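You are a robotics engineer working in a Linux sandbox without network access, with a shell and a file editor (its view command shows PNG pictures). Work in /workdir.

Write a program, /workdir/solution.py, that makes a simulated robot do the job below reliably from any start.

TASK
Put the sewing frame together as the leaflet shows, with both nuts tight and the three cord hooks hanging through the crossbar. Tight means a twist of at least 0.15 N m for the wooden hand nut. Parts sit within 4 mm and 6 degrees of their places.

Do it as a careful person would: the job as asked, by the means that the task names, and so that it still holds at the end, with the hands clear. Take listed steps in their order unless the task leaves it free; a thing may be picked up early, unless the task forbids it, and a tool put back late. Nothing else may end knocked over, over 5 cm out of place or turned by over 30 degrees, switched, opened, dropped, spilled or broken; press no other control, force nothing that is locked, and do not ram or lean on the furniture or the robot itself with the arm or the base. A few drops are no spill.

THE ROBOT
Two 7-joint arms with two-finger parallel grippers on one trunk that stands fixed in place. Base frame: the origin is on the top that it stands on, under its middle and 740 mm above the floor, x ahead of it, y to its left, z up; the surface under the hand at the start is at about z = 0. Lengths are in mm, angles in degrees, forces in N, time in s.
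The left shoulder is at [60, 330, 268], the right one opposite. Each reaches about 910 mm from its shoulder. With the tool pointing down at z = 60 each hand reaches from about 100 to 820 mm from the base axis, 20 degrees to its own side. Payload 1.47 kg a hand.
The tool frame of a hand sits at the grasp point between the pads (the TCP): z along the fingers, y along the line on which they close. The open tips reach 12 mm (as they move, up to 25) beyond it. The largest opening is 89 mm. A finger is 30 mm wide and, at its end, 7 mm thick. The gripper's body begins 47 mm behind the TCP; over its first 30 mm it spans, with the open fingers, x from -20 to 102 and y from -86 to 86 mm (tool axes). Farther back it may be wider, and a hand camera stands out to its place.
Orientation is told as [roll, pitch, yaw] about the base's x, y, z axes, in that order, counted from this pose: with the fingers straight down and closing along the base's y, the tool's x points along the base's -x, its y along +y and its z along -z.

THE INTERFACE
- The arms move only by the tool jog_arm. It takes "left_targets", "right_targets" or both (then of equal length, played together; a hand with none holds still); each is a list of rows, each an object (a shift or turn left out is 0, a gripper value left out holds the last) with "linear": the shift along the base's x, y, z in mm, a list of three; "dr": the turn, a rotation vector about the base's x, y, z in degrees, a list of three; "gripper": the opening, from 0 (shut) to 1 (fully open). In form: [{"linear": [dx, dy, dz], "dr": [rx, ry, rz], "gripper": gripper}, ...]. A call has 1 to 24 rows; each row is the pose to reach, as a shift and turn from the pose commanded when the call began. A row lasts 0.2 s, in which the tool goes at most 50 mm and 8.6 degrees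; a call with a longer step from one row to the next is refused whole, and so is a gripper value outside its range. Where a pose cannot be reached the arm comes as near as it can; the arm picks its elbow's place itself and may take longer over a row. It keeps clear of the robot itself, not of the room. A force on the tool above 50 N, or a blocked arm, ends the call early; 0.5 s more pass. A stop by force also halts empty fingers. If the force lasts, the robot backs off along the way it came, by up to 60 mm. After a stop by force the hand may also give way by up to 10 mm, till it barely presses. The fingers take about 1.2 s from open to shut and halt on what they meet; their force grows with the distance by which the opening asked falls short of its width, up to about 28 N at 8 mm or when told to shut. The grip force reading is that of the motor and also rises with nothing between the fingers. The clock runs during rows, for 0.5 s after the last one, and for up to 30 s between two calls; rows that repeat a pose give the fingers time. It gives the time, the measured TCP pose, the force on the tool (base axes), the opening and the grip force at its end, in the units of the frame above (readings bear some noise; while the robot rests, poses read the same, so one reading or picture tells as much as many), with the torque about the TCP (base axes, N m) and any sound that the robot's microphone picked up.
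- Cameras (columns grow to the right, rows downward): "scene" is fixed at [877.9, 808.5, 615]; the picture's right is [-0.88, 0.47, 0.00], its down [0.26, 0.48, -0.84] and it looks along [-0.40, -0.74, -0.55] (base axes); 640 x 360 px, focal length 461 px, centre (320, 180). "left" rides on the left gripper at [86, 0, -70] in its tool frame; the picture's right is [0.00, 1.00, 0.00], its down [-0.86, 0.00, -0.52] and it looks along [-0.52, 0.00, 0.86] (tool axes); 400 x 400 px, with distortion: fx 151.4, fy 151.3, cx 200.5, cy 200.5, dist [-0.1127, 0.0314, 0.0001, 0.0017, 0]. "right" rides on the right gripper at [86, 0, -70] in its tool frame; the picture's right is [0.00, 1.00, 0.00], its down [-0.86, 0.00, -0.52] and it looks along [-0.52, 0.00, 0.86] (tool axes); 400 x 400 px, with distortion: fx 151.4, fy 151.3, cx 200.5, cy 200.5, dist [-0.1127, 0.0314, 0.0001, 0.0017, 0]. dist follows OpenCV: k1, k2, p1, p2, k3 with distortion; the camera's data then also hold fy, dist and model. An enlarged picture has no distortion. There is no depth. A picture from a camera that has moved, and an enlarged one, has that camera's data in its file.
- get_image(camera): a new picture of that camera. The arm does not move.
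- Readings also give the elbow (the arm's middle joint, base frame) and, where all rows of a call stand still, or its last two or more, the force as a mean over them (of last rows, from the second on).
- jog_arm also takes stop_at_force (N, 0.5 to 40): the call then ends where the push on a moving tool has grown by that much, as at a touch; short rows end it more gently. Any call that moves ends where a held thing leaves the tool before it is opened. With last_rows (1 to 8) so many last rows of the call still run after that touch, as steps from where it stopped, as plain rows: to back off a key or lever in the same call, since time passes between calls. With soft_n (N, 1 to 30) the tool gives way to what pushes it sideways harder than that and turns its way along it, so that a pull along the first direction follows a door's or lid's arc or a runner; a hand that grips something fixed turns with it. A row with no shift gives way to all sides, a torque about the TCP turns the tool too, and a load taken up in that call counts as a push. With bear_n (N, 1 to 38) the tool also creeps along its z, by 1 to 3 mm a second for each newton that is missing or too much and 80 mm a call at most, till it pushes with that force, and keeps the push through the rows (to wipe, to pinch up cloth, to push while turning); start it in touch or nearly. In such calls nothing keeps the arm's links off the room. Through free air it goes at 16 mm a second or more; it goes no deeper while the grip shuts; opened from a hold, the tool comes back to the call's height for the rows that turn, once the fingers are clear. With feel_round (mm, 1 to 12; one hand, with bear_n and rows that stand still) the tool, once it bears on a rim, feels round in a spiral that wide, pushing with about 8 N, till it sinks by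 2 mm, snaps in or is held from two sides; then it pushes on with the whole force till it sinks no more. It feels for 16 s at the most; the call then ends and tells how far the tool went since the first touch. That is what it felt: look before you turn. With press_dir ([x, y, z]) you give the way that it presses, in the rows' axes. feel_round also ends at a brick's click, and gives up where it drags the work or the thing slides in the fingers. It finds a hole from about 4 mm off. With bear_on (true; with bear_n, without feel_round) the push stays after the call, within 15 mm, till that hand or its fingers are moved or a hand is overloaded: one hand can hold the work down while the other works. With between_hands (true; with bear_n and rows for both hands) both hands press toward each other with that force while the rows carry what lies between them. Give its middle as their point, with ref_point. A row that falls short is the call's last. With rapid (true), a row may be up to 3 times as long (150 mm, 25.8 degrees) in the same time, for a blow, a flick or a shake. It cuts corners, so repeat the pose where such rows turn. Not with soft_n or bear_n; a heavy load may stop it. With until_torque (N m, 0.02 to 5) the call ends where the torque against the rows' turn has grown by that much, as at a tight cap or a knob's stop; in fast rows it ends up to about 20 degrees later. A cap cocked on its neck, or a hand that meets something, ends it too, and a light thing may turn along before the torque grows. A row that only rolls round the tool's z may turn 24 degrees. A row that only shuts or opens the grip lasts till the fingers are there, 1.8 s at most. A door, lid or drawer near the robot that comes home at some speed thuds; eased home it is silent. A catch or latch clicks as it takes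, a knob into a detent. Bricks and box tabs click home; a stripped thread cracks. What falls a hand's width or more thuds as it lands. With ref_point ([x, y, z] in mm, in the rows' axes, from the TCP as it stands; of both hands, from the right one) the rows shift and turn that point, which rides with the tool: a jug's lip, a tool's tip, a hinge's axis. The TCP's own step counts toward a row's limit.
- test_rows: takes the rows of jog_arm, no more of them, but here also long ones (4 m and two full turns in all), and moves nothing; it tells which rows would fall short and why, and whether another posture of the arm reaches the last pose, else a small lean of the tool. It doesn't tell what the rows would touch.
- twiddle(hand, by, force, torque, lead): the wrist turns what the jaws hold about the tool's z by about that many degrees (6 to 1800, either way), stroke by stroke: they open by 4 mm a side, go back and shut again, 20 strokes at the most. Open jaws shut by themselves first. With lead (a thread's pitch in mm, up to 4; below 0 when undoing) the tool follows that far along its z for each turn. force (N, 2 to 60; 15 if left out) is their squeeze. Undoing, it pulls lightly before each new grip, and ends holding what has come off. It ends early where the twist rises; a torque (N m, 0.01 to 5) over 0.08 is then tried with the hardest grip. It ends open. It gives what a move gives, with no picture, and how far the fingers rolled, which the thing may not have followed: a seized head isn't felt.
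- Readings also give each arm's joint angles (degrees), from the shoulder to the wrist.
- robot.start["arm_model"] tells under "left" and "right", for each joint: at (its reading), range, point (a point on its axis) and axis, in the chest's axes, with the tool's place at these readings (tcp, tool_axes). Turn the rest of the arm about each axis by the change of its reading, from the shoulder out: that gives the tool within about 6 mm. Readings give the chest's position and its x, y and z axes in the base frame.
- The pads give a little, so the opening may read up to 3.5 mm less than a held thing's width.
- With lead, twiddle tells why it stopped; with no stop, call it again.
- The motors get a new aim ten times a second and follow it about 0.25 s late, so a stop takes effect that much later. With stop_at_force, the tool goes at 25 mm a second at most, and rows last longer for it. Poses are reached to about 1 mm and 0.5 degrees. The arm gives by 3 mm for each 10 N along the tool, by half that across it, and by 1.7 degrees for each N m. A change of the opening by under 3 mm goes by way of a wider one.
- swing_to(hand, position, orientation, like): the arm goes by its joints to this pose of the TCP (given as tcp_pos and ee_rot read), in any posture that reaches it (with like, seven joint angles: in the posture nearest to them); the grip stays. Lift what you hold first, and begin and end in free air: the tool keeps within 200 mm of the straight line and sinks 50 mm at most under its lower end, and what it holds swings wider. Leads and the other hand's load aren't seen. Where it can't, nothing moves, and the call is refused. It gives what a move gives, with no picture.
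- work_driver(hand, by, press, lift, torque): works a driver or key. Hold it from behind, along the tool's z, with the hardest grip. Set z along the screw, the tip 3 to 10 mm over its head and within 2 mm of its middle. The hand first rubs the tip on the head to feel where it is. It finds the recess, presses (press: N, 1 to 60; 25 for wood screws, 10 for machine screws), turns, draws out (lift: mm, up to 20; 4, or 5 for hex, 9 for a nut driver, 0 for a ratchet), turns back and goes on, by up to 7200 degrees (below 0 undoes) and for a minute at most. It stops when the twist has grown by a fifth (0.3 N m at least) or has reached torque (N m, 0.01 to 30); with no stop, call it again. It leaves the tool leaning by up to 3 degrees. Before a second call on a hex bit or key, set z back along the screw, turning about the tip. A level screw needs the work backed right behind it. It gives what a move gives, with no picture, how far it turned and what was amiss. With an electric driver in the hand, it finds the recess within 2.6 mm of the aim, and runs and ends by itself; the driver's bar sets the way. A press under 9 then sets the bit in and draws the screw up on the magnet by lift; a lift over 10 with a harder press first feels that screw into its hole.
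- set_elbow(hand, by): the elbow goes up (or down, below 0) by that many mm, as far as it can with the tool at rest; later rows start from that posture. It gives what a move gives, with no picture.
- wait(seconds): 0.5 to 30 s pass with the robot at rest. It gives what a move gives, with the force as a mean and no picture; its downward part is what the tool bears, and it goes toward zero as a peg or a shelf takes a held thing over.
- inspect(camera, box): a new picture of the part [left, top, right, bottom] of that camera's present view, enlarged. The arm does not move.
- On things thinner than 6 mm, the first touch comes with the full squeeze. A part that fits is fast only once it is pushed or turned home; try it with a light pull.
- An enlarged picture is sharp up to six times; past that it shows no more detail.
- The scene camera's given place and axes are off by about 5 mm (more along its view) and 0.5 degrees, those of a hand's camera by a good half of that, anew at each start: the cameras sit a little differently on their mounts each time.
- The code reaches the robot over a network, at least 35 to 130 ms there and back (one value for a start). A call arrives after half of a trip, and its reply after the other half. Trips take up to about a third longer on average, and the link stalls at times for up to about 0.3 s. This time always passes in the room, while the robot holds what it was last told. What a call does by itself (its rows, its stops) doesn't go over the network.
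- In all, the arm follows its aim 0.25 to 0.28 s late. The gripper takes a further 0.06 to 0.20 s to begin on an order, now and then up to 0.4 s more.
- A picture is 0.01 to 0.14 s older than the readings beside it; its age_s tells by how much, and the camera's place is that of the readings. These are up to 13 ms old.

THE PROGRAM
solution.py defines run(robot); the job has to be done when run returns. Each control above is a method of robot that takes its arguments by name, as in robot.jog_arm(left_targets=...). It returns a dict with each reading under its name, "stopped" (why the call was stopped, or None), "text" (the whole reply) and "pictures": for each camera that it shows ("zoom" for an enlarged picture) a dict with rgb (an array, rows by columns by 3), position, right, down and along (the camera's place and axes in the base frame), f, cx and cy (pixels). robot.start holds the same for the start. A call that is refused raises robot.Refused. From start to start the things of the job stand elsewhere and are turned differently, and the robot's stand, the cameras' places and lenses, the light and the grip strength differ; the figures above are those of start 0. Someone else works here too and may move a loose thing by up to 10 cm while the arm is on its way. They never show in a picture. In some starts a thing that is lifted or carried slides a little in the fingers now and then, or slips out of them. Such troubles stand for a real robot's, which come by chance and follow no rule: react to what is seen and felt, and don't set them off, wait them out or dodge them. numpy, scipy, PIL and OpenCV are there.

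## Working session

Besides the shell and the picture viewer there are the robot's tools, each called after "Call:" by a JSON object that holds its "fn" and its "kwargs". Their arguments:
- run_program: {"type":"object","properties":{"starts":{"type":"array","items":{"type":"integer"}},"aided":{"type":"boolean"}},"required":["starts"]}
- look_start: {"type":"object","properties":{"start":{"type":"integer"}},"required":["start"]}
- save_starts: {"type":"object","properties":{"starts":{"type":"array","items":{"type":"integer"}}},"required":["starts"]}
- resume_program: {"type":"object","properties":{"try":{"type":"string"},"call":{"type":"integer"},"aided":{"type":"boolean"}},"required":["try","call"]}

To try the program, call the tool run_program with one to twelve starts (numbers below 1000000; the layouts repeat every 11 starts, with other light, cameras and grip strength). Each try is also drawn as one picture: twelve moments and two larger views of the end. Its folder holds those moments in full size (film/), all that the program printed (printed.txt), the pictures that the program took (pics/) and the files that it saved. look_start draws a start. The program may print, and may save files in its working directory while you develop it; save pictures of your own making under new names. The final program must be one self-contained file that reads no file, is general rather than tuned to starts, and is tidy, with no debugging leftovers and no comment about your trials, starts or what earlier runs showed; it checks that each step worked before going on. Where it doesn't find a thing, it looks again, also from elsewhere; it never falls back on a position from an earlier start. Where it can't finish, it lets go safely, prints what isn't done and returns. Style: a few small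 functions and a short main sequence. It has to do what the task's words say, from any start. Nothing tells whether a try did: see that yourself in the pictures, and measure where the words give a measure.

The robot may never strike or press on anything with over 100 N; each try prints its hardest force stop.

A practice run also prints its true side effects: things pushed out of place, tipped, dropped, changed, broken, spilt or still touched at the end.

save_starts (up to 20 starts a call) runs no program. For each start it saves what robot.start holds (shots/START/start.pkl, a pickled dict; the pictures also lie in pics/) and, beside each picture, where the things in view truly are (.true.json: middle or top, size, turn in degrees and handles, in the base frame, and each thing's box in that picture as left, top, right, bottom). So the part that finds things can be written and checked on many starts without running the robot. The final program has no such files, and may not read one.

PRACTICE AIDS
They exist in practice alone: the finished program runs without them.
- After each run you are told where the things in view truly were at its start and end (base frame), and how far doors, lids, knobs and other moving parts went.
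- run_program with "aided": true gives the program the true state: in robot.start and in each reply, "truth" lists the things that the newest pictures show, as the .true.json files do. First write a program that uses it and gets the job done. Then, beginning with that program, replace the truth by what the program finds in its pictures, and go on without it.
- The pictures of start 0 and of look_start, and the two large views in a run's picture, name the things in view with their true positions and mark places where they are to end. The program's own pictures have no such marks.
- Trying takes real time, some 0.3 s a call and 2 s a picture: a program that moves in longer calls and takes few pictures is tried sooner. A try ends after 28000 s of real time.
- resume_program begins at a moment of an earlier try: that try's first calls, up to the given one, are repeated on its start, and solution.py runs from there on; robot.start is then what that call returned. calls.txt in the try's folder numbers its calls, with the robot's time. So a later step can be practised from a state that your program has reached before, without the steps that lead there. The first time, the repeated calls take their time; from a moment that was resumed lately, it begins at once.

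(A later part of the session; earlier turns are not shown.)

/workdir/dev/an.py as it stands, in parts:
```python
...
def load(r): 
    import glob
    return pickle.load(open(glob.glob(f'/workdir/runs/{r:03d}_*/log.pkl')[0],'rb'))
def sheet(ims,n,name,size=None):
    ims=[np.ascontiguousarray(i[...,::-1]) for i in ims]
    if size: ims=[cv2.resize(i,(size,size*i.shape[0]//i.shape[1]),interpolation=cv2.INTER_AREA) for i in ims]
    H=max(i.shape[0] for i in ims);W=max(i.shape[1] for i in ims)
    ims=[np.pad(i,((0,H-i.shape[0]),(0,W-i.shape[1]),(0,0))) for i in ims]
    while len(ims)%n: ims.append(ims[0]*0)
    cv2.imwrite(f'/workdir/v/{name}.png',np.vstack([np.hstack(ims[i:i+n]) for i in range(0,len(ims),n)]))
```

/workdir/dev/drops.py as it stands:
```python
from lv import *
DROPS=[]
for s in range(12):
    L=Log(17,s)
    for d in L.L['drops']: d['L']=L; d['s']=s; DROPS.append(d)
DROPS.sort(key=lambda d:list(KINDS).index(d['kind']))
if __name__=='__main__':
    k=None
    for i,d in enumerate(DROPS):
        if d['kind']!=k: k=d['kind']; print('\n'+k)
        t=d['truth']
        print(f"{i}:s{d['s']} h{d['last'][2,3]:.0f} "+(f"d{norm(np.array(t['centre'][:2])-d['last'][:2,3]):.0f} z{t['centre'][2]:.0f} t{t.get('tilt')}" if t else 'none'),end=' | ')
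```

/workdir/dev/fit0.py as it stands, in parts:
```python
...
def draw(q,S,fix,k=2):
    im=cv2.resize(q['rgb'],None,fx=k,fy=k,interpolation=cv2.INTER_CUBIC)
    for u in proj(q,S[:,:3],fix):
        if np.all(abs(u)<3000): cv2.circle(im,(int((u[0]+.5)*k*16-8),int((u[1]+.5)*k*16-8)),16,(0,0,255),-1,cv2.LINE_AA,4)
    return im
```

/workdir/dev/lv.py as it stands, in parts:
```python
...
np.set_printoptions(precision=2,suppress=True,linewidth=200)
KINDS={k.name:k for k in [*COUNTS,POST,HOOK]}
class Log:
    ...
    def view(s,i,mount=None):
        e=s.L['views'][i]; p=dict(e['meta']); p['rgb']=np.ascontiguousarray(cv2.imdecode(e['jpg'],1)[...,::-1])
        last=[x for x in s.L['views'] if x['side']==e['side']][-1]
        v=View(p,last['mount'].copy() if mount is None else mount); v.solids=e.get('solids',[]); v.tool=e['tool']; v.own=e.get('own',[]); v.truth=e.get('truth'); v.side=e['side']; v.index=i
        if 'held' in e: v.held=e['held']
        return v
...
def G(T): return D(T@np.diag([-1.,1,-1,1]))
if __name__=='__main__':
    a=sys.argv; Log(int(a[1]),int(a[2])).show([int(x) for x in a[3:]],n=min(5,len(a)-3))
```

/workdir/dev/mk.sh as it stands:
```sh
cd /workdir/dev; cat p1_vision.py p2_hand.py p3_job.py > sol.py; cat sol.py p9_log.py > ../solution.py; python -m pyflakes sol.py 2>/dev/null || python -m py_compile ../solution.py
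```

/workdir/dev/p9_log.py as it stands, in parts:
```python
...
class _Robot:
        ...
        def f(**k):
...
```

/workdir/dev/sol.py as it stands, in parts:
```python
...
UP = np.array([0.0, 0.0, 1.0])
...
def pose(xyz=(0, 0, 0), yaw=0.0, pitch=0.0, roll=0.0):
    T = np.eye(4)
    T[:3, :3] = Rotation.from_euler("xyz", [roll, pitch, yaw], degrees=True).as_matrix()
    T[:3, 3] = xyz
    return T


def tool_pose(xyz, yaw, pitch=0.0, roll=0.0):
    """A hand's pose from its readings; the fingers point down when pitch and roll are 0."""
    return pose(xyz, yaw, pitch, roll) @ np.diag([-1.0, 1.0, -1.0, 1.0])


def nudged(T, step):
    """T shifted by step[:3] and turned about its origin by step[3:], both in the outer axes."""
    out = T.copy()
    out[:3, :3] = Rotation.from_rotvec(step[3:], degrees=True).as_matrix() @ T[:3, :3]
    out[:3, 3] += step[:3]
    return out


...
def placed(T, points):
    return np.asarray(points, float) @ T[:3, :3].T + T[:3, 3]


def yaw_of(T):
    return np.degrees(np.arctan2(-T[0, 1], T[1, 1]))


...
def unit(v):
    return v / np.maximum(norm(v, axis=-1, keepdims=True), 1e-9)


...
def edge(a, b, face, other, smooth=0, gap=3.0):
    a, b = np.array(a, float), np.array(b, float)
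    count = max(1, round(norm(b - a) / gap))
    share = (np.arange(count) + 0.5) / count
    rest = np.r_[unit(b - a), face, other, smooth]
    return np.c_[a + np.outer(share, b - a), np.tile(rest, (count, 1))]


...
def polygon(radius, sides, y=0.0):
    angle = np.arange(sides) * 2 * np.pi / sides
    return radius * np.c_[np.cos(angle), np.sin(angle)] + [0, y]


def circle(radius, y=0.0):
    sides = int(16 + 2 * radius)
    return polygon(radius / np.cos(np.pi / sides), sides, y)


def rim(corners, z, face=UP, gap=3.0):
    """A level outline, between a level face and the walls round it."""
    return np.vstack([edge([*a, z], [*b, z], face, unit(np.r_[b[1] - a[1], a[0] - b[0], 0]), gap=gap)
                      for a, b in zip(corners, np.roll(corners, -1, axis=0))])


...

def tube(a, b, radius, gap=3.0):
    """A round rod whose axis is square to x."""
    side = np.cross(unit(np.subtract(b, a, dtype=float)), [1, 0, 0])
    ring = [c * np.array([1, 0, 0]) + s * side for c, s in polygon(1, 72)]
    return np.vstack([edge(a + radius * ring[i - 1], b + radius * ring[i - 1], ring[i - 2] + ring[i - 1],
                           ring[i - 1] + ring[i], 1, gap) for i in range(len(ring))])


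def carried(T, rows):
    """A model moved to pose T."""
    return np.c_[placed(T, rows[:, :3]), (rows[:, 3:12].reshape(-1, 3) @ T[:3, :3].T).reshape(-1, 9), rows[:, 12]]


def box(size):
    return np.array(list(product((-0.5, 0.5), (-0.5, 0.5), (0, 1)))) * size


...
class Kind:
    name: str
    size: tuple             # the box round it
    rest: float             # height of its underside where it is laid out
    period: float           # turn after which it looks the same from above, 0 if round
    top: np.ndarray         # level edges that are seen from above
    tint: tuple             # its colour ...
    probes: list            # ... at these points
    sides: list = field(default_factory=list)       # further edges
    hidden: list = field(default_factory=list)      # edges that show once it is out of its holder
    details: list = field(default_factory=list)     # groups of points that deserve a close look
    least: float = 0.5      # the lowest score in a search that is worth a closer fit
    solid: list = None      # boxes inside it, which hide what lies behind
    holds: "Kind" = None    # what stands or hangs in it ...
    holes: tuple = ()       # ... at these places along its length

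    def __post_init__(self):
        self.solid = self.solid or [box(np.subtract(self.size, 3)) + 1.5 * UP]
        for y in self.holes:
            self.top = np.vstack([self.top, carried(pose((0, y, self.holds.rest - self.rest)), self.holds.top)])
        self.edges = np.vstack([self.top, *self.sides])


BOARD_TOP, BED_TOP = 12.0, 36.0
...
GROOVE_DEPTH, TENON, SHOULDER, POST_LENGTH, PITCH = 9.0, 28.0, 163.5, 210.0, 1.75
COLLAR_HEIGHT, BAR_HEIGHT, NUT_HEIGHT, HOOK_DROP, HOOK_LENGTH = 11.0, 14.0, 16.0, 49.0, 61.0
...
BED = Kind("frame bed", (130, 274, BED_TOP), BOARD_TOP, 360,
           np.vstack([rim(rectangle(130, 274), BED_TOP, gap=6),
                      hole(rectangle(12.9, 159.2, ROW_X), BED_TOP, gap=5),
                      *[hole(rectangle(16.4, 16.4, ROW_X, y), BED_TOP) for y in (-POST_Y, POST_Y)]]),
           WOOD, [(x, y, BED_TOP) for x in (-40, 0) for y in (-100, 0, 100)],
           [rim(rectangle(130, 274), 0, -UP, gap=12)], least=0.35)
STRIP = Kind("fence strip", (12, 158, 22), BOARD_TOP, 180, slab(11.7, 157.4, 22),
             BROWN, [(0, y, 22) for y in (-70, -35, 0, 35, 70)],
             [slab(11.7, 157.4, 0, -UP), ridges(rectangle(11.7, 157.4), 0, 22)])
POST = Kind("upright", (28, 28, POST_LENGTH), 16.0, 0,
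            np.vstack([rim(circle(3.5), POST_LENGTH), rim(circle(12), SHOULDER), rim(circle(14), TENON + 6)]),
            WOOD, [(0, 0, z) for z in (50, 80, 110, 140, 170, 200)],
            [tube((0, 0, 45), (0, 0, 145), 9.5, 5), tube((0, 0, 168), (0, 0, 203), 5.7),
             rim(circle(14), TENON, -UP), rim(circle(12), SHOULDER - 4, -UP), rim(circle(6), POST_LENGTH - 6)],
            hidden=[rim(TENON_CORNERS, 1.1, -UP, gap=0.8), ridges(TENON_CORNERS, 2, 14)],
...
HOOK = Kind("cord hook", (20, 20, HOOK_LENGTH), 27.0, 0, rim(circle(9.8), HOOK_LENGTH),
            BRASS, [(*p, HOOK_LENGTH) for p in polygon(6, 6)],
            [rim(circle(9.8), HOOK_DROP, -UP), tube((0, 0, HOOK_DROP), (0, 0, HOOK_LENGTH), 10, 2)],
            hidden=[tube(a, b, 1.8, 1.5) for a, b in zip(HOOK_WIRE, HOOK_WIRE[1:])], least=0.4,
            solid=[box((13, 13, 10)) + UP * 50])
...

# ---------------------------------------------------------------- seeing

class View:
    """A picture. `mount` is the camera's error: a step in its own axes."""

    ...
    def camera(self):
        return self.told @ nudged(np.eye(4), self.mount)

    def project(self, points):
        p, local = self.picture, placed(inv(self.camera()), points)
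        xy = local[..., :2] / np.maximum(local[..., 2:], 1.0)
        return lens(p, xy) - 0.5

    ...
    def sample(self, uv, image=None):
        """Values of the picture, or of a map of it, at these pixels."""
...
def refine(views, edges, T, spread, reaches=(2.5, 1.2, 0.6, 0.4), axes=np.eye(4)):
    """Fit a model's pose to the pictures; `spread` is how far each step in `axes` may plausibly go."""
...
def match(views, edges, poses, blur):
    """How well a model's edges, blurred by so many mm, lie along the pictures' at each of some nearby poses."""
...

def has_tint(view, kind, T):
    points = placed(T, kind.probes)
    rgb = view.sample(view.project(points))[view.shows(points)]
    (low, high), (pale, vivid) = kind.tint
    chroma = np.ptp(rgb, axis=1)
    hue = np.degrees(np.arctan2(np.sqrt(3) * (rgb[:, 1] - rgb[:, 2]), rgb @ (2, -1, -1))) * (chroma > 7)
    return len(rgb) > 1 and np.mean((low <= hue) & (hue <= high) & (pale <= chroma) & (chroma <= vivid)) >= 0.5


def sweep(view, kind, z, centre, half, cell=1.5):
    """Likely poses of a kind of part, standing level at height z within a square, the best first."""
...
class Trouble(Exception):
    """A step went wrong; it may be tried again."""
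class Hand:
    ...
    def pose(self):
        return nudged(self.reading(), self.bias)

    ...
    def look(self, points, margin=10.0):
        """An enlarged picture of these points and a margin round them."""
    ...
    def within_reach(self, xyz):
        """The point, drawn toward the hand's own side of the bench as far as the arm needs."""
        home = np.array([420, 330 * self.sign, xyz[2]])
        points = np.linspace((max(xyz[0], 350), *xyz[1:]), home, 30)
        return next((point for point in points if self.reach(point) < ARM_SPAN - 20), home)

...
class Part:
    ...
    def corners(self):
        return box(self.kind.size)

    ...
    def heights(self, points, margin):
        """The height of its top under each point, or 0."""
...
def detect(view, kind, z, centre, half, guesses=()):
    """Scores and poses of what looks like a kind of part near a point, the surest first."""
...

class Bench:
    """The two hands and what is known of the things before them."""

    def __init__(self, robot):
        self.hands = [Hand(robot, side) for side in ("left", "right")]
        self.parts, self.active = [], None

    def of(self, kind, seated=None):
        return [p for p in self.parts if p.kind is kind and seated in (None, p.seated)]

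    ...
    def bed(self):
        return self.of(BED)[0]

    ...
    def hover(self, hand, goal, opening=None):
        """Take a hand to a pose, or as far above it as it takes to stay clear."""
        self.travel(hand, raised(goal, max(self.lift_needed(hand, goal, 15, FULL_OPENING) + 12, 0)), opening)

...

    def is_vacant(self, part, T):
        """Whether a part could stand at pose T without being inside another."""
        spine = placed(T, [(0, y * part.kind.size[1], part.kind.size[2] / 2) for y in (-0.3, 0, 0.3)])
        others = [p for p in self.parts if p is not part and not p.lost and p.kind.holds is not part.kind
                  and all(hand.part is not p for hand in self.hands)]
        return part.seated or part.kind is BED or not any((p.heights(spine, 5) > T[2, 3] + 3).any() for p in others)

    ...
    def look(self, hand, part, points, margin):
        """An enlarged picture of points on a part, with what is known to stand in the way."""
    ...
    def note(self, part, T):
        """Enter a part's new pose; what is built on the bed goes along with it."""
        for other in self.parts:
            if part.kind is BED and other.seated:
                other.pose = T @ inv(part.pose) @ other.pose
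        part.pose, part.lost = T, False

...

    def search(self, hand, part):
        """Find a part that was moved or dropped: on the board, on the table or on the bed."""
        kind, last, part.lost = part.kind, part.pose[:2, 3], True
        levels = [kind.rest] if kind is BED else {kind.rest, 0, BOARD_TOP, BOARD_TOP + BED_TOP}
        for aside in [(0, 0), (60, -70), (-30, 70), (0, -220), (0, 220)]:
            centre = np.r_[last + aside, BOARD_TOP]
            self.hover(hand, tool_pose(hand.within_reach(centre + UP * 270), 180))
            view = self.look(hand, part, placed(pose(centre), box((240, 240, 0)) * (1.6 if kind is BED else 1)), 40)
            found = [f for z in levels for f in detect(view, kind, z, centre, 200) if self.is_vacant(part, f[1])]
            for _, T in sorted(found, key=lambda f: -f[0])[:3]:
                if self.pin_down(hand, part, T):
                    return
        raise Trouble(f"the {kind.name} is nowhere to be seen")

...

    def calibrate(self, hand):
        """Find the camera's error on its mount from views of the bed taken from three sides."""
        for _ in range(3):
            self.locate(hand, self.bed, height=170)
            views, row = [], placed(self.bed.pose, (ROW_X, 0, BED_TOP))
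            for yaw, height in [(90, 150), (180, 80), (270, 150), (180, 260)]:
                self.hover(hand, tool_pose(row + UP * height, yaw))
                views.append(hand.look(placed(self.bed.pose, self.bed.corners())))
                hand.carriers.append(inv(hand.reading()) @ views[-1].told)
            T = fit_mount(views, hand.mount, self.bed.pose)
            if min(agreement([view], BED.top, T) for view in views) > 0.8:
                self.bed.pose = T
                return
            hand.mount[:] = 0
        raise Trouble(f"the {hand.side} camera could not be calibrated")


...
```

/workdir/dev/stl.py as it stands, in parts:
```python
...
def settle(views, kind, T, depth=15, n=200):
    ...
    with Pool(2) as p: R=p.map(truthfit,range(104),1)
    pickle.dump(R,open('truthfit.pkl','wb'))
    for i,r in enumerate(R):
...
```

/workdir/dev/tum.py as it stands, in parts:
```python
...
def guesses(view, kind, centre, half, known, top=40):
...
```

View /workdir/v/a.png

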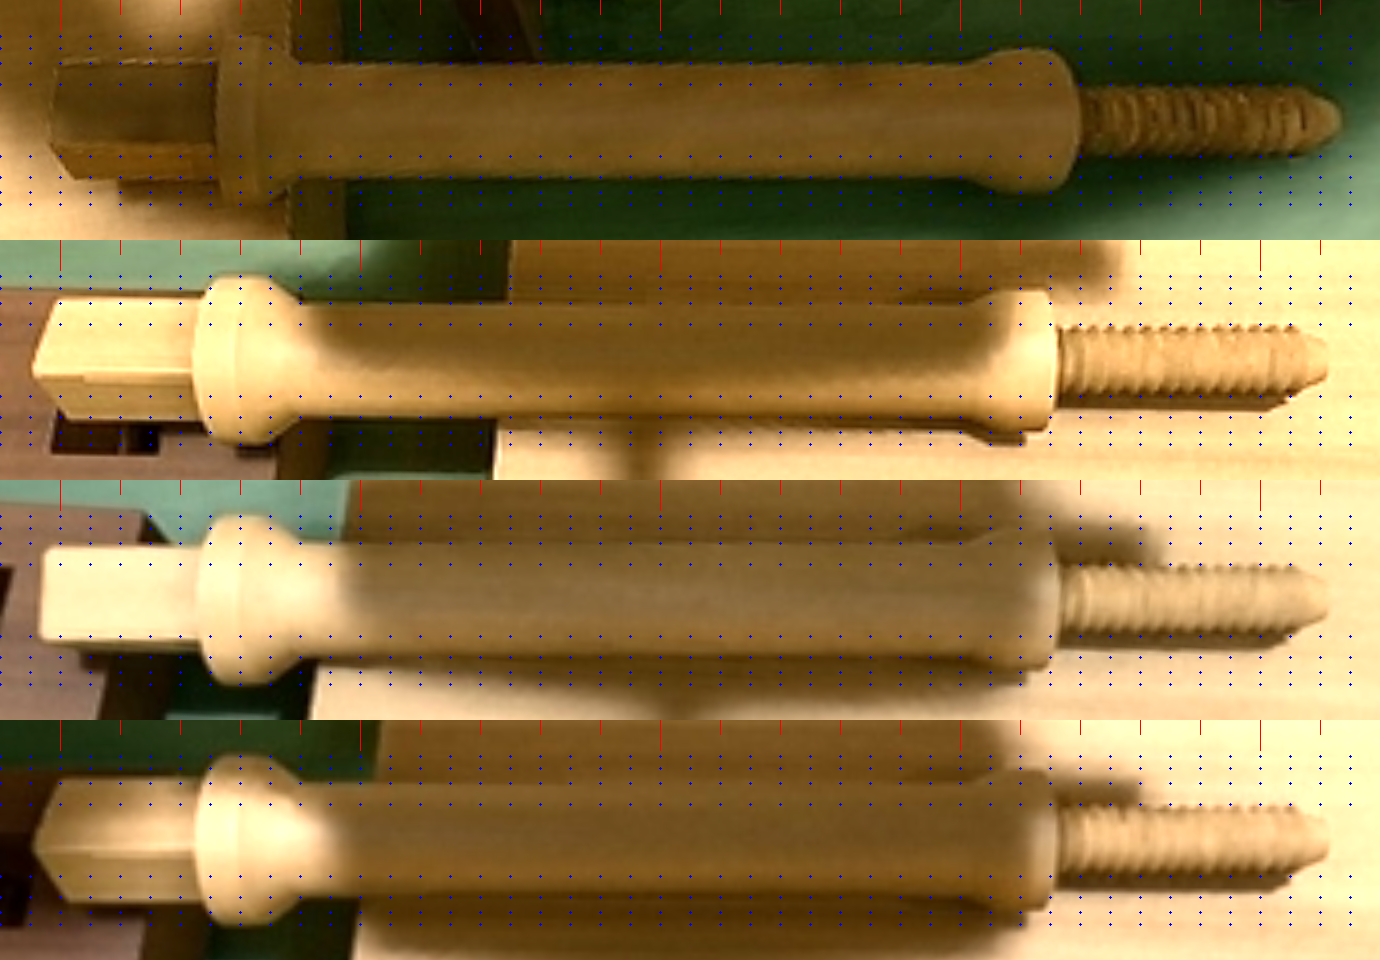

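```bash
cd /workdir/dev; export OMP_NUM_THREADS=1; cat > ed.py <<'E'
def sub(f,a,b,n=1):
    s=open(f).read(); assert s.count(a)==n,(f,a[:60],s.count(a)); open(f,'w').write(s.replace(a,b))
E
python - <<'E'
from ed import sub
sub('p1_vision.py','''def tube(a, b, radius, gap=3.0):
    """A round rod whose axis is square to x."""
    side = np.cross(unit(np.subtract(b, a, dtype=float)), [1, 0, 0])
    ring = [c * np.array([1, 0, 0]) + s * side for c, s in polygon(1, 72)]
    return np.vstack([edge(a + radius * ring[i - 1], b + radius * ring[i - 1], ring[i - 2] + ring[i - 1],
                           ring[i - 1] + ring[i], 1, gap) for i in range(len(ring))])
''','''def tube(a, b, radius, gap=3.0, flare=0.0):
    """A round rod whose axis is square to x, and whose radius grows by `flare` from a to b."""
    side = np.cross(unit(np.subtract(b, a, dtype=float)), [1, 0, 0])
    ring = [c * np.array([1, 0, 0]) + s * side for c, s in polygon(1, 72)]
    return np.vstack([edge(a + radius * ring[i - 1], b + (radius + flare) * ring[i - 1], ring[i - 2] + ring[i - 1],
                           ring[i - 1] + ring[i], 1, gap) for i in range(len(ring))])


def turned(*profile):
    """A piece turned on the lathe, from its heights and radii."""
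    walls = [tube(UP * z, UP * top, r, 2.5, end - r) for (z, r), (top, end) in zip(profile, profile[1:])]
    return np.vstack([*walls, rim(circle(profile[0][1]), profile[0][0], -UP), rim(circle(profile[-1][1]), profile[-1][0])])
''')
sub('p1_vision.py','''    holes: tuple = ()       # ... at these places along its length
''','''    holes: tuple = ()       # ... at these places along its length
    stands: "Kind" = None   # for a part on its side: its kind when it stands ...
    frame: np.ndarray = None    # ... and the pose of that kind's frame in its own
''')
sub('p1_vision.py','''

# ---------------------------------------------------------------- seeing
''','''

def laid(kind, size, period, frame, edges):
    """A kind of part as it lies on its side."""
    edges = carried(frame, np.vstack(edges))
    one, two = edges[:, 8] > 0.01, edges[:, 11] > 0.01
    top = edges[np.where(edges[:, 12] > 0, one != two, one | two) & (abs(edges[:, 5]) < 0.6)]
    top[:, 2] = np.round(top[:, 2] / 4) * 4
    side = Kind(kind.name, size, BOARD_TOP, period, top, kind.tint, placed(frame, kind.probes) * (0.5, 0.9, 1),
                least=0.25, stands=kind, frame=frame)
    side.edges = edges
    return side


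LYING = [laid(STRIP, (22, 158, 12), 180, pose((-11, 0, 5.9), pitch=90), [STRIP.edges]),
         laid(POST, (28, POST_LENGTH, 26), 360, pose((0, -105, 14), roll=-90.5),
              [turned((0, 9), (TENON, 9)), turned((SHOULDER, 5.7), (204, 5.7), (POST_LENGTH, 3.5)),
               turned((TENON, 14), (34, 14), (41, 9.5), (151, 9.5), (158, 12), (SHOULDER, 12))]),
         *[laid(HOOK, (20, HOOK_LENGTH, 22), 360, pose((0, -30, 2), roll=-81) @ pose(yaw=turn), [HOOK.edges, *HOOK.hidden])
           for turn in (90, -90)]]


# ---------------------------------------------------------------- seeing
''')
E
sh mk.sh; cp sol.py ../solution.py; sed -i 's/KINDS={k.name:k for k in \[\*COUNTS,POST,HOOK\]}/KINDS={k.name:k for k in [*COUNTS,POST,HOOK]}/' lv.py
cat > tl.py <<'E'
from drops import *
from multiprocessing import Pool
import time
cv2.setNumThreads(1)
R=pickle.load(open('truthfit.pkl','rb'))
def mid(k,T): return placed(T,UP*k.size[2]/2) if not k.stands else mid(k.stands,T@k.frame)
def axis(k,T): return (T@k.frame if k.stands else T)[:3,2]
def one(i):
    d=DROPS[i]; K=KINDS[d['kind']]; v=d['L'].view(d['v0']); c=np.r_[d['last'][:2,3],12]; t0=time.time(); out=[]
    for k in [K]+[l for l in LYING if l.stands is K]:
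        for z in {k.rest,0,12,48}:
            for s,T in sweep(v,k,z,c,200,1.5):
                out.append((s,has_tint(v,k,T),k.stands is not None and LYING.index(k)+1,z,T,norm((mid(k,T)-d['truth']['centre'])[:2]),axis(k,T)@R[i][1][:3,2] if R[i] else 0))
    out.sort(key=lambda o:-o[0]); return out,time.time()-t0
if __name__=='__main__':
    for l in LYING: print(l.name,len(l.edges),len(l.top),np.unique(l.top[:,2]))
    ids=[13,19,20,21,23,12,14,70,72,73,74,77,79,80,81,82,83,84,85,87,88,90,91,93,94,97,98,99,102]
    with Pool(2) as p: O=p.map(one,ids,1)
    pickle.dump(dict(zip(ids,O)),open('tl.pkl','wb'))
    for i,(o,t) in zip(ids,O):
        good=[(r,x) for r,x in enumerate(o) if x[5]<8 and (abs(x[6]) if i<24 else x[6])>0.8]
        tinted=[x for x in o if x[1]]; g2=[(r,x) for r,x in enumerate(tinted) if x[5]<8 and (abs(x[6]) if i<24 else x[6])>0.8]
        print(i,f"{t:.0f}s z{DROPS[i]['truth']['centre'][2]}",[(r,round(float(x[0]),2),bool(x[1]),x[2],x[3],round(x[5])) for r,x in good[:2]],'tinted rank',g2[0][0] if g2 else None,'best wrong',[(round(float(x[0]),2),x[2],x[3],round(x[5])) for x in tinted if x[5]>=8 or abs(x[6])<.8][:1])
E
python tl.py
```

```text
fence strip 188 74 [12.]
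upright 6250 211 [12. 16. 20. 24. 28.]
cord hook 3382 114 [ 0.  4.  8. 12. 16. 20.]
cord hook 3382 115 [ 0.  4.  8. 12. 16. 20.]
13 4s z18.0 [(2, 0.71, True, 1, 12.0, 2), (10, 0.65, True, 1, 0, 3)] tinted rank 2 best wrong [(0.8, 1, 48, 126)]
19 4s z18.0 [(1, 0.76, True, 1, 12.0, 2), (3, 0.72, True, 1, 0, 1)] tinted rank 1 best wrong [(0.8, 1, 48, 168)]
20 4s z18.0 [(0, 0.79, True, 1, 12.0, 2), (1, 0.74, True, 1, 0, 6)] tinted rank 0 best wrong [(0.72, False, 48, 176)]
21 4s z18.0 [(4, 0.68, True, 1, 12.0, 3), (6, 0.61, True, 1, 0, 2)] tinted rank 4 best wrong [(0.75, 1, 48, 179)]
23 4s z54.0 [(6, 0.72, True, 1, 48, 0)] tinted rank 6 best wrong [(0.8, 1, 48, 123)]
12 4s z59.0 [(16, 0.64, True, False, 48, 1)] tinted rank 16 best wrong [(0.83, 1, 48, 105)]
14 4s z23.0 [(0, 0.77, True, False, 12.0, 2), (4, 0.68, True, False, 0, 4)] tinted rank 0 best wrong [(0.74, False, 48, 182)]
70 28s z61.0 [(0, 0.72, True, 2, 48, 2)] tinted rank 0 best wrong [(0.58, 2, 48, 17)]
72 26s z44.0 [(10, 0.52, True, 2, 48, 3)] tinted rank 0 best wrong [(0.52, 2, 12.0, 119)]
73 27s z58.0 [(0, 0.71, True, 2, 48, 1)] tinted rank 0 best wrong [(0.51, 2, 48, 28)]
74 25s z58.0 [(0, 0.71, True, 2, 48, 3)] tinted rank 0 best wrong [(0.57, 2, 48, 21)]
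77 27s z59.0 [(0, 0.67, True, 2, 48, 4)] tinted rank 0 best wrong [(0.54, 2, 48, 19)]
79 26s z61.0 [(0, 0.67, True, 2, 48, 1)] tinted rank 0 best wrong [(0.55, 2, 48, 18)]
80 27s z14.0 [(0, 0.73, True, 2, 0, 2)] tinted rank 0 best wrong [(0.66, 2, 12.0, 8)]
81 27s z59.0 [(0, 0.66, True, 2, 48, 1)] tinted rank 0 best wrong [(0.54, 2, 12.0, 145)]
82 30s z19.0 [(4, 0.68, True, 3, 12.0, 2), (5, 0.65, True, 3, 0, 2)] tinted rank 0 best wrong [(0.6, False, 0, 31)]
83 29s z26.0 [(17, 0.59, True, 3, 48, 7), (44, 0.53, True, 3, 0, 5)] tinted rank 6 best wrong [(0.65, False, 0, 77)]
84 31s z28.0 [(26, 0.55, True, 3, 12.0, 2), (30, 0.54, True, 3, 48, 8)] tinted rank 9 best wrong [(0.84, False, 12, 112)]
85 30s z14.0 [(15, 0.63, True, 3, 12.0, 6), (16, 0.63, True, 3, 0, 3)] tinted rank 5 best wrong [(0.92, False, 27.0, 153)]
87 28s z31.0 [(49, 0.53, True, 3, 48, 5), (90, 0.45, True, 4, 0, 6)] tinted rank 23 best wrong [(0.92, False, 27.0, 103)]
88 30s z19.0 [(1, 0.74, True, 3, 0, 2), (2, 0.7, True, 3, 12.0, 1)] tinted rank 1 best wrong [(0.74, False, 0, 167)]
90 28s z19.0 [(20, 0.59, True, 4, 12.0, 1), (23, 0.58, True, 4, 0, 2)] tinted rank 8 best wrong [(0.88, False, 27.0, 133)]
91 28s z19.0 [(15, 0.57, True, 3, 12.0, 2), (24, 0.56, True, 3, 0, 1)] tinted rank 10 best wrong [(0.67, False, 0, 116)]
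93 30s z19.0 [(38, 0.51, False, 3, 0, 4), (40, 0.51, False, 3, 12.0, 1)] tinted rank None best wrong [(0.87, False, 27.0, 115)]
94 31s z32.0 [(27, 0.56, True, 3, 48, 6), (30, 0.55, True, 3, 12.0, 3)] tinted rank 5 best wrong [(0.67, False, 27.0, 117)]
97 31s z19.0 [(47, 0.5, False, 4, 12.0, 2)] tinted rank None best wrong [(0.91, False, 27.0, 336)]
98 31s z19.0 [(15, 0.64, True, 3, 0, 4), (18, 0.63, True, 3, 12.0, 0)] tinted rank 6 best wrong [(0.81, False, 0, 143)]
99 33s z19.0 [(20, 0.65, True, 3, 12.0, 2), (26, 0.6, True, 3, 0, 5)] tinted rank 10 best wrong [(0.81, False, 27.0, 69)]
102 34s z19.0 [(6, 0.7, True, 3, 12.0, 2), (7, 0.7, True, 3, 0, 3)] tinted rank 0 best wrong [(0.66, False, 0, 29)]
```

```bash
cd /workdir/dev; export OMP_NUM_THREADS=1; python - <<'E'
from ed import sub
sub('p1_vision.py','''def has_tint(view, kind, T):''','''def settle(views, kind, T):
    """Fit a part that may be tilted or at another height, by drawing poses ever closer round the best ones."""
    rng, middle = np.random.default_rng(0), pose(UP * kind.size[2] / 2)
    ray = unit(placed(T, middle[:3, 3]) - views[0].camera()[:3, 3])

    def moved(step):
        return pose(ray * step[6]) @ T @ nudged(middle, step[:6]) @ inv(middle)

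    mean, spread = np.zeros(7), np.diag(np.r_[1.5 + 0.04 * np.array(kind.size), 6, 6, 6, 12] ** 2)
    for blur in np.geomspace(2.5, 0.6, 12):
        steps = rng.multivariate_normal(mean, spread, 200)
        best = steps[np.argsort(-match(views, kind.edges, [moved(step) for step in steps], blur))[:20]]
        mean, spread = best.mean(axis=0), 0.4 * spread + 0.6 * np.cov(best.T)
    return refine(views, kind.edges, moved(mean), (3, 3, 3, 2, 2, 2), (1.2, 0.7, 0.4))


def has_tint(view, kind, T):''')
sub('p1_vision.py','top[:, 2] = np.round(top[:, 2] / 4) * 4','top[:, 2] = np.round(top[:, 2] / 12) * 12')
s=open('p3_job.py').read()
a=s.index('    def search(self, hand, part):'); b=s.index('    def calibrate(self, hand):')
s=s[:a]+'''    def guesses(self, view, part, centre, half):
        """How a lost part may stand or lie on the table, the board or the bed, the likeliest first."""
        standing, found = part.kind.stands or part.kind, []
        for kind in [standing, *[kind for kind in LYING if kind.stands is standing]]:
            for z in [kind.rest] if kind is BED else {kind.rest, 0, BOARD_TOP, BOARD_TOP + BED_TOP}:
                found += [(score, Part(kind, T)) for score, T in detect(view, kind, z, centre, half)
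                          if self.is_vacant(Part(kind, T), T) and (z < BED_TOP or self.bed.heights(T[:3, 3], 40))]
        return [guess for _, guess in sorted(found, key=lambda f: -f[0])]

    def search(self, hand, part):
        """Find a part that was moved or dropped, looking from further places if need be."""
        last, part.lost = part.pose[:2, 3], True
        for aside in [(0, 0), (60, -70), (-30, 70), (0, -220), (0, 220)]:
            centre, tried = np.r_[last + aside, BOARD_TOP], []
            self.hover(hand, tool_pose(hand.within_reach(centre + UP * 270), 180))
            view = self.look(hand, part, placed(pose(centre), box((384, 384, 0) if part.kind is BED else (240, 240, 0))), 40)
            for guess in self.guesses(view, part, centre, 200):
                if len(tried) < 3 and all(norm(guess.pose[:2, 3] - spot) > 25 for spot in tried):
                    tried.append(guess.pose[:2, 3])
                    if self.pin_down(hand, part, guess):
                        return
        raise Trouble(f"the {part.kind.name} is nowhere to be seen")

    def pin_down(self, hand, part, guess):
        """Look at a guess closely from two sides; tells whether the lost part is there, and notes how it rests."""
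        views, middle = [], placed(guess.pose, UP * guess.kind.size[2])
        for yaw in (135, 225):
            self.hover(hand, tool_pose(hand.within_reach(middle + UP * 110), yaw))
            views.append(self.look(hand, part, placed(guess.pose, guess.corners()), 30))
        others = self.guesses(views[1], part, middle, max(guess.kind.size[:2]) / 2 + 30)
        score, kind, T = max([best_fit(views, each) for each in [guess, *others[:5]]], key=lambda fit: fit[0])
        if score > 0.45 or kind is BED:
            part.kind = kind
            self.note(part, T)
        return not part.lost

'''+s[b:]
s=s.replace('''class Bench:
''','''def best_fit(views, guess):
    """The score, kind and pose of a guess, taken as level unless the views plainly show otherwise."""
    kind = guess.kind
    fits = [(0, refine(views, kind.edges, guess.pose, (5, 5, 0, 0, 0, 5 if kind.period else 0)))]
    if kind is not BED:
        fits.append((0.06, settle(views, kind, guess.pose)))
    return max([(match(views, kind.edges, [T], 0.4)[0] - doubt - (not has_tint(views[0], kind, T)), kind, T)
                for doubt, T in fits], key=lambda fit: fit[0])


class Bench:
''')
open('p3_job.py','w').write(s)
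E
sh mk.sh; cp sol.py ../solution.py
cat > ts.py <<'E'
from drops import *
from multiprocessing import Pool
import time
cv2.setNumThreads(1)
R=pickle.load(open('truthfit.pkl','rb'))
def mid(k,T): return placed(T,UP*k.size[2]/2) if not k.stands else mid(k.stands,T@k.frame)
def axis(k,T): return (T@k.frame if k.stands else T)[:3,2]
def bench_of(i):
    d=DROPS[i]; b=Bench.__new__(Bench); b.hands=[]; b.parts=[Part(KINDS[k],T,s) for k,T,s in d['known']]
    for j,e in enumerate(DROPS):
        if e['s']==d['s'] and e['v0']<d['v0'] and R[j]:
            k=KINDS[e['kind']]; T=R[j][1]; b.parts=[p for p in b.parts if not(p.kind is k and norm(mid(k,p.pose)-mid(k,T))<25)]
            if abs(T[2,2])<.5:
                l=[x for x in LYING if x.stands is k]
                if l: k=l[0]; T=pose(mid(KINDS[e['kind']],T)-UP*k.size[2]/2,yaw_of(T@inv(k.frame)))
            b.parts.append(Part(k,T))
    return b
def one(i):
    d=DROPS[i]; K=KINDS[d['kind']]
    if not R[i]: return f"{i} -"
    b=bench_of(i); part=Part(K,d['last'],lost=True); t0=time.time(); tr=np.array(d['truth']['centre'])
    v=d['L'].view(d['v0']); G=b.guesses(v,part,np.r_[d['last'][:2,3],12],200); t1=time.time()-t0
    tried=[]; views=[d['L'].view(j) for j in d['near'][::2]]; out=f"{i} {K.name[:3]} z{tr[2]:.0f} t{d['truth']['tilt']} {t1:.0f}s:"
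    for v in views: v.own=[]
    for g in G:
        if len(tried)<4 and all(norm(g.pose[:2,3]-s)>25 for s in tried):
            tried.append(g.pose[:2,3]); off=norm((mid(g.kind,g.pose)-tr)[:2])
            if off>35: out+=f" x{off:.0f}"; continue
            m=placed(g.pose,UP*g.kind.size[2]); O=b.guesses(views[1],part,m,max(g.kind.size[:2])/2+30)
            F=sorted([best_fit(views,e) for e in [g,*O[:5]]],key=lambda f:-f[0]); s,k,T=F[0]
            other=[f[0] for f in F if f[1] is not k]
            ang=np.degrees(np.arccos(np.clip(abs(axis(k,T)@R[i][1][:3,2]) if K not in(POST,HOOK) else axis(k,T)@R[i][1][:3,2],-1,1)))
            out+=f" [{s:.2f}{'L' if k.stands else 'S'}{'' if T[2,2]>.99999 else '~'} e{norm(mid(k,T)-tr):.1f} a{ang:.0f}{f' o{other[0]:.2f}' if other else ''}]"
            if s>.45: break
    return out+f" {time.time()-t0:.0f}s"
if __name__=='__main__':
    with Pool(2) as p:
        O=p.map(one,eval(sys.argv[1]),1)
    print(' | '.join(O))
E
time timeout 570 python ts.py "range(0,82)"
```

```text
0 cro z19 t0 6s: [0.93S e0.2 a3] 15s | 1 cro z55 t0 6s: [0.79S e0.2 a2] 14s | 2 cro z19 t0 6s: [0.93S e0.6 a4] 16s | 3 cro z28 t4 6s: [0.86S~ e0.8 a1] 16s | 4 cro z64 t4 6s: [0.81S~ e1.2 a5] 12s | 5 cro z55 t0 6s: [0.81S e1.0 a2] 13s | 6 cro z28 t179 6s: [0.92S e1.1 a4] 16s | 7 cro z25 t3 6s: [0.86S~ e1.0 a1] 16s | 8 cro z180 t9 5s: x179 5s | 9 cro z55 t180 7s: x92 x63 x60 x86 7s | 10 cro z55 t0 6s: [0.80S e0.6 a0] 13s | 11 cro z55 t0 6s: [0.82S e0.6 a2] 15s | 12 fen z59 t0 6s: [0.71S e0.6 a0 o0.50] 13s | 13 fen z18 t90 6s: [0.74L~ e2.1 a1 o0.60] 14s | 14 fen z23 t0 6s: [0.84S e0.8 a0] 14s | 15 fen z59 t0 6s: x61 [0.82S~ e54.3 a10 o0.70] 13s | 16 fen z59 t0 6s: [0.70L~ e45.8 a88 o0.66] 13s | 17 fen z59 t0 7s: [0.71S e1.1 a0 o0.60] 14s | 18 fen z59 t0 6s: x52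 x99 [0.67S~ e1.0 a5 o0.57] 13s | 19 fen z18 t90 5s: [0.79L e1.1 a0] 13s | 20 fen z18 t90 7s: [0.80L e1.2 a6] 15s | 21 fen z18 t90 6s: [0.80L e0.9 a1] 14s | 22 fen z23 t0 6s: [0.80S e0.6 a0] 14s | 23 fen z54 t90 7s: x56 x99 [0.69L~ e1.0 a1] 14s | 24 col z18 t0 1s: [0.89S e1.0 a0] 3s | 25 col z18 t0 1s: [0.88S e0.9 a0] 2s | 26 col z18 t180 1s: [0.83S e0.6 a1] 3s | 27 col z18 t0 1s: [0.85S e0.7 a0] 3s | 28 col z229 t34 1s: 1s | 29 col z18 t0 1s: [0.88S e0.9 a0] 2s | 30 col z18 t180 1s: [0.87S e0.7 a1] 3s | 31 col z18 t0 1s: [0.88S e0.7 a1] 3s | 32 col z54 t0 1s: [0.85S e1.1 a0] 2s | 33 col z18 t0 1s: [0.86S e1.5 a0] 3s | 34 col z18 t0 1s: [0.90S e1.0 a0] 4s | 35 col z18 t0 1s: [0.89S e1.0 a0] 3s | 36 col z18 t0 1s: [0.88S e1.1 a0] 3s | 37 col z18 t0 1s: [0.89S e1.1 a0] 3s | 38 col z30 t54 1s: [0.37S~ e4.0 a36] 2s | 39 col z18 t0 1s: [0.89S e1.2 a0] 2s | 40 col z18 t180 1s: [0.87S e0.9 a7] 3s | 41 col z18 t0 1s: [0.89S e0.8 a0] 3s | 42 col z18 t0 1s: [0.87S e0.9 a0] 3s | 43 col z54 t0 1s: [0.86S e1.0 a0] 2s | 44 col z18 t0 1s: [0.83S e0.9 a0] 3s | 45 col z18 t180 1s: [0.86S e1.4 a0] 2s | 46 han z20 t180 1s: [0.90S e0.9 a1] 3s | 47 han z20 t0 1s: [0.89S e1.2 a0] 3s | 48 han z56 t180 1s: [0.75S e0.6 a1] 2s | 49 han z20 t0 1s: [0.87S e1.2 a1] 3s | 50 han z56 t180 1s: [0.66S e1.1 a2] 2s | 51 han z29 t90 1s: 1s | 52 han z20 t180 1s: [0.90S e1.2 a1] 3s | 53 han z20 t180 1s: x89 1s | 54 han z56 t0 1s: [0.75S e1.2 a0] 2s | 55 han z20 t0 1s: [0.87S e1.0 a1] 3s | 56 han z66 t38 1s: [0.24S~ e15.7 a19] 2s | 57 han z29 t90 1s: [0.07S~ e25.8 a81] 2s | 58 han z56 t0 1s: [0.83S e1.0 a1] 3s | 59 han z20 t0 1s: [0.90S e0.8 a1] 3s | 60 han z56 t180 1s: [0.67S e0.2 a1] 2s | 61 han z20 t0 1s: [0.85S e0.2 a1] 3s | 62 han z27 t152 1s: [0.81S~ e1.1 a0] 2s | 63 han z20 t180 1s: [0.87S e0.7 a1] 3s |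 64 han z28 t30 1s: [0.41S~ e4.2 a25] 2s | 65 han z29 t90 1s: x214 1s | 66 han z56 t180 1s: [0.70S e1.3 a2] 2s | 67 han z20 t0 1s: [0.88S e1.3 a1] 3s | 68 han z29 t90 1s: 1s | 69 han z70 t5 1s: 1s | 70 upr z61 t91 13s: [0.50L e0.5 a1] 27s | 71 upr z121 t0 14s: [0.58S e1.3 a0] 25s | 72 upr z44 t105 14s: [0.57L~ e1.0 a0] 29s | 73 upr z58 t88 14s: [0.55L~ e1.2 a0] 30s | 74 upr z58 t88 15s: [0.59L e3.3 a2] 29s | 75 upr z131 t27 15s: x100 x278 x136 x130 15s | 76 upr z98 t38 14s: x109 x130 x92 x129 14s | 77 upr z59 t89 14s: [0.56L~ e0.9 a0] 29s | 78 upr z121 t0 13s: [0.53S e2.1 a0] 25s | 79 upr z61 t91 14s: [0.58L e0.8 a0] 28s | 80 upr z14 t92 14s: [0.51L~ e3.0 a1] 29s | 81 upr z59 t89 13s: [0.56L~ e0.5 a0] 27s
real	6m20.474s
user	11m35.946s
sys	0m34.643s
```

```bash
cd /workdir/dev; export OMP_NUM_THREADS=1; python - <<'E'
from ed import sub
s=open('p3_job.py').read()
a=s.index('def best_fit('); b=s.index('class Bench:')
s=s[:a]+s[b:]
open('p3_job.py','w').write(s)
sub('p3_job.py','''        others = self.guesses(views[1], part, middle, max(guess.kind.size[:2]) / 2 + 30)
        score, kind, T = max([best_fit(views, each) for each in [guess, *others[:5]]], key=lambda fit: fit[0])
        if score > 0.45 or kind is BED:
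            part.kind = kind
            self.note(part, T)
        return not part.lost
''','''        others = self.guesses(views[1], part, middle, max(guess.kind.size[:2]) / 2 + 30)
        fits = [fit for each in [guess, *others[:5]] for fit in self.fits(views, each.kind, each.pose)]
        if fits:
            _, part.kind, T = max(fits, key=lambda fit: fit[0])
            self.note(part, T)
        return bool(fits)

    def fits(self, views, kind, guess):
        """Scores and poses near a guess that the views bear out; a level one is preferred."""
        level = refine(views, kind.edges, guess, (5, 5, 0, 0, 0, 5 if kind.period else 0))
        for bonus, T in [(1, level)] if kind is BED else [(0.03, level), (0, settle(views, kind, guess))]:
            score = match(views, kind.edges, [T], 0.4)[0] + bonus
            if score > 0.45 and has_tint(views[0], kind, T) and self.is_vacant(Part(kind, T), T, 8):
                yield score, kind, T
''')
sub('p3_job.py','''    def is_vacant(self, part, T):
        """Whether a part could stand at pose T without being inside another."""
        spine = placed(T, [(0, y * part.kind.size[1], part.kind.size[2] / 2) for y in (-0.3, 0, 0.3)])
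''','''    def is_vacant(self, part, T, overlap=3):
        """Whether a part could stand at pose T without being inside another."""
        spine = placed(T, [(0, y * part.kind.size[1], 0) for y in (-0.3, 0, 0.3)])
''')
sub('p3_job.py','''not any((p.heights(spine, 5) > T[2, 3] + 3).any() for p in others)''','''all((p.heights(spine, 5) < spine[:, 2] + overlap).all() for p in others)''')
sub('p3_job.py','len(tried) < 3','len(tried) < 4')
sub('ts.py','''F=sorted([best_fit(views,e) for e in [g,*O[:5]]],key=lambda f:-f[0]); s,k,T=F[0]''','''F=sorted([f for e in [g,*O[:5]] for f in b.fits(views,e.kind,e.pose)],key=lambda f:-f[0])
            if not F: out+=' [none]'; continue
            s,k,T=F[0]''')
E
sh mk.sh; cp sol.py ../solution.py; time timeout 570 python ts.py "[3,4,7,13,15,16,18,23,62,*range(70,75),77,79,80,81,*range(82,104)]"
```

```text
3 cro z28 t4 7s: [0.92S~ e0.8 a1] 17s | 4 cro z64 t4 6s: [0.87S~ e1.2 a5] 13s | 7 cro z25 t3 7s: [0.92S~ e1.0 a1] 17s | 13 fen z18 t90 6s: [0.80L~ e2.1 a1 o0.63] 14s | 15 fen z59 t0 6s: x61 [0.73L~ e45.6 a85 o0.72] 12s | 16 fen z59 t0 7s: [0.76L~ e45.8 a88 o0.69] 13s | 18 fen z59 t0 6s: x52 x99 [0.73S~ e1.0 a5 o0.63] 14s | 23 fen z54 t90 6s: x56 x99 [0.75L~ e1.0 a1] 13s | 62 han z27 t152 1s: [0.87S~ e1.1 a0] 2s | 70 upr z61 t91 14s: [0.53L e0.5 a1] 28s | 71 upr z121 t0 14s: [0.61S e1.3 a0] 25s | 72 upr z44 t105 15s: [0.63L~ e1.0 a0] 30s | 73 upr z58 t88 14s: [0.61L~ e1.2 a0] 27s | 74 upr z58 t88 14s: [0.64L~ e1.3 a0] 27s | 77 upr z59 t89 14s: [0.62L~ e0.9 a0] 28s | 79 upr z61 t91 15s: [0.61L e0.8 a0] 30s | 80 upr z14 t92 14s: [0.57L~ e3.0 a1] 29s | 81 upr z59 t89 15s: [0.62L~ e0.5 a0] 30s | 82 cor z19 t81 19s: [none] x162 x69 x124 23s | 83 cor z26 t99 19s: [0.46L~ e50.5 a172] 26s | 84 cor z28 t101 20s: x66 x89 x108 x97 20s | 85 cor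 z14 t97 20s: x203 [0.74L~ e1.3 a0 o0.65] 27s | 86 cor z38 t34 20s: [none] x131 x247 x44 26s | 87 cor z31 t108 19s: [none] x238 x200 x138 26s | 88 cor z19 t81 18s: [0.85L e0.8 a0 o0.75] 26s | 89 cor z57 t0 18s: [0.85S e1.3 a1] 23s | 90 cor z19 t81 19s: [0.85L e0.8 a0 o0.77] 28s | 91 cor z19 t82 20s: [0.82L e1.6 a1 o0.72] 30s | 92 - | 93 cor z19 t81 17s: x38 [none] [none] x80 35s | 94 cor z32 t110 19s: [none] x128 x262 x213 25s | 95 cor z28 t103 19s: [none] x123 x151 x109 24s | 96 cor z38 t35 19s: x121 x51 x303 x267 19s | 97 cor z19 t81 19s: x342 x353 [none] x294 24s | 98 cor z19 t81 20s: [0.82L e0.3 a0 o0.73] 26s | 99 cor z19 t81 20s: [0.80L e0.5 a0 o0.71] 27s | 100 - | 101 cor z57 t0 18s: [0.82S e1.5 a2] 24s | 102 cor z19 t81 20s: [0.83L e1.3 a0 o0.73] 28s | 103 cor z31 t180 19s: [none] [none] x78 x79 31s
real	7m31.387s
user	14m11.186s
sys	0m31.570s
```

```bash
cd /workdir/dev; export OMP_NUM_THREADS=1; cat > ts2.py <<'E'
from ts import *
ims=[]
for i in eval(sys.argv[1]):
    d=DROPS[i]; K=KINDS[d['kind']]; b=bench_of(i); part=Part(K,d['last'],lost=True); tr=np.array(d['truth']['centre'])
    views=[d['L'].view(j) for j in d['near'][::2]]
    for v in views: v.own=[]
    O=b.guesses(views[1],part,tr,max(K.size)/2+30)
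    print(i,tr,[(bool(o.kind.stands),(mid(o.kind,o.pose)-tr).round()) for o in O[:6]])
    F=sorted([f for e in O[:5] for f in b.fits(views,e.kind,e.pose)],key=lambda f:-f[0])
    for s,k,T in F[:4]: print('   ',round(s,2),bool(k.stands),D(T))
    if not F:
        for k in LYING:
            if k.stands is K:
                T=R[i][1]@inv(k.frame); print(D(T),[has_tint(v,k,T) for v in views],b.is_vacant(Part(k,T),T),match(views,k.edges,[T],.4),views[0].sample(views[0].project(placed(T,k.probes))).round())
    for v in views: ims.append(draw(v,F[0][1].edges,F[0][2]) if F else v.picture['rgb'])
sheet(ims,4,'a',400)
E
python ts2.py "[15,16,82,97]"
```

```text
15 [413.  77.  59.] [(True, array([38., 10., -5.])), (False, array([-0.,  2.,  0.])), (True, array([ 39., -21.,  -5.])), (False, array([ 23., -21.,   0.])), (True, array([ 40., -42.,  -5.])), (False, array([ 23., -43.,   0.]))]
    0.77 True [453.7  29.3  48.1] rpy[ 5.1 -2.5  2.1]
    0.72 True [453.   35.5  48. ] rpy[0.  0.  2.1]
    0.69 False [435.6  56.   48. ] rpy[0.  0.  1.8]
    0.69 True [452.2  56.   48. ] rpy[0.  0.  2.1]
16 [425.  93.  59.] [(True, array([27., -7., -5.])), (False, array([ 0., -0.,  0.])), (True, array([27.,  8., -5.])), (True, array([27., 18., -5.])), (True, array([ 27., -39.,  -5.])), (True, array([27., 29., -5.]))]
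    0.68 False [425.2  92.9  48. ] rpy[  0.    0.  179.4]
    0.67 True [452.2  85.7  48. ] rpy[ 0.  0. -0.]
    0.65 False [423.2  92.9  47.8] rpy[ -0.3  -5.9 178.7]
    0.6 True [452.2  52.5  48. ] rpy[ 0.   0.  -0.2]
82 [493. -59.  19.] [(False, array([ 7., 62., 38.]))]
[493.8 -60.   12.7] rpy[  0.3  -1.3 -91.4] [np.True_, np.True_] False [0.81] [[130. 102.  30.]
 [ 97.  64.   2.]
 [ 85.  66.   8.]
 [ 77.  53.   0.]
 [ 92.  72.   2.]
 [ 89.  67.   6.]]
[491.7 -59.7  25.9] rpy[161.7   1.3  88.6] [np.True_, np.True_] True [0.81] [[108.  83.  11.]
 [ 94.  64.   0.]
 [ 92.  70.  13.]
 [ 76.  54.   0.]
 [ 83.  63.   1.]
 [ 78.  56.   0.]]
97 [384. 110.  19.] []
[384.8 108.3  24.9] rpy[ 162.1   -3.3 -132.6] [False, False] False [0.79] [[118.  82.   1.]
 [148. 113.  13.]
 [208. 174.  76.]
 [130.  96.  13.]
 [ 99.  70.   0.]
 [180. 147.  49.]]
[382.8 109.1  11.7] rpy[-0.1  3.3 47.4] [False, False] False [0.79] [[132.  96.  13.]
 [156. 118.  15.]
 [201. 167.  67.]
 [108.  76.   1.]
 [101.  70.   0.]
 [182. 148.  52.]]
```

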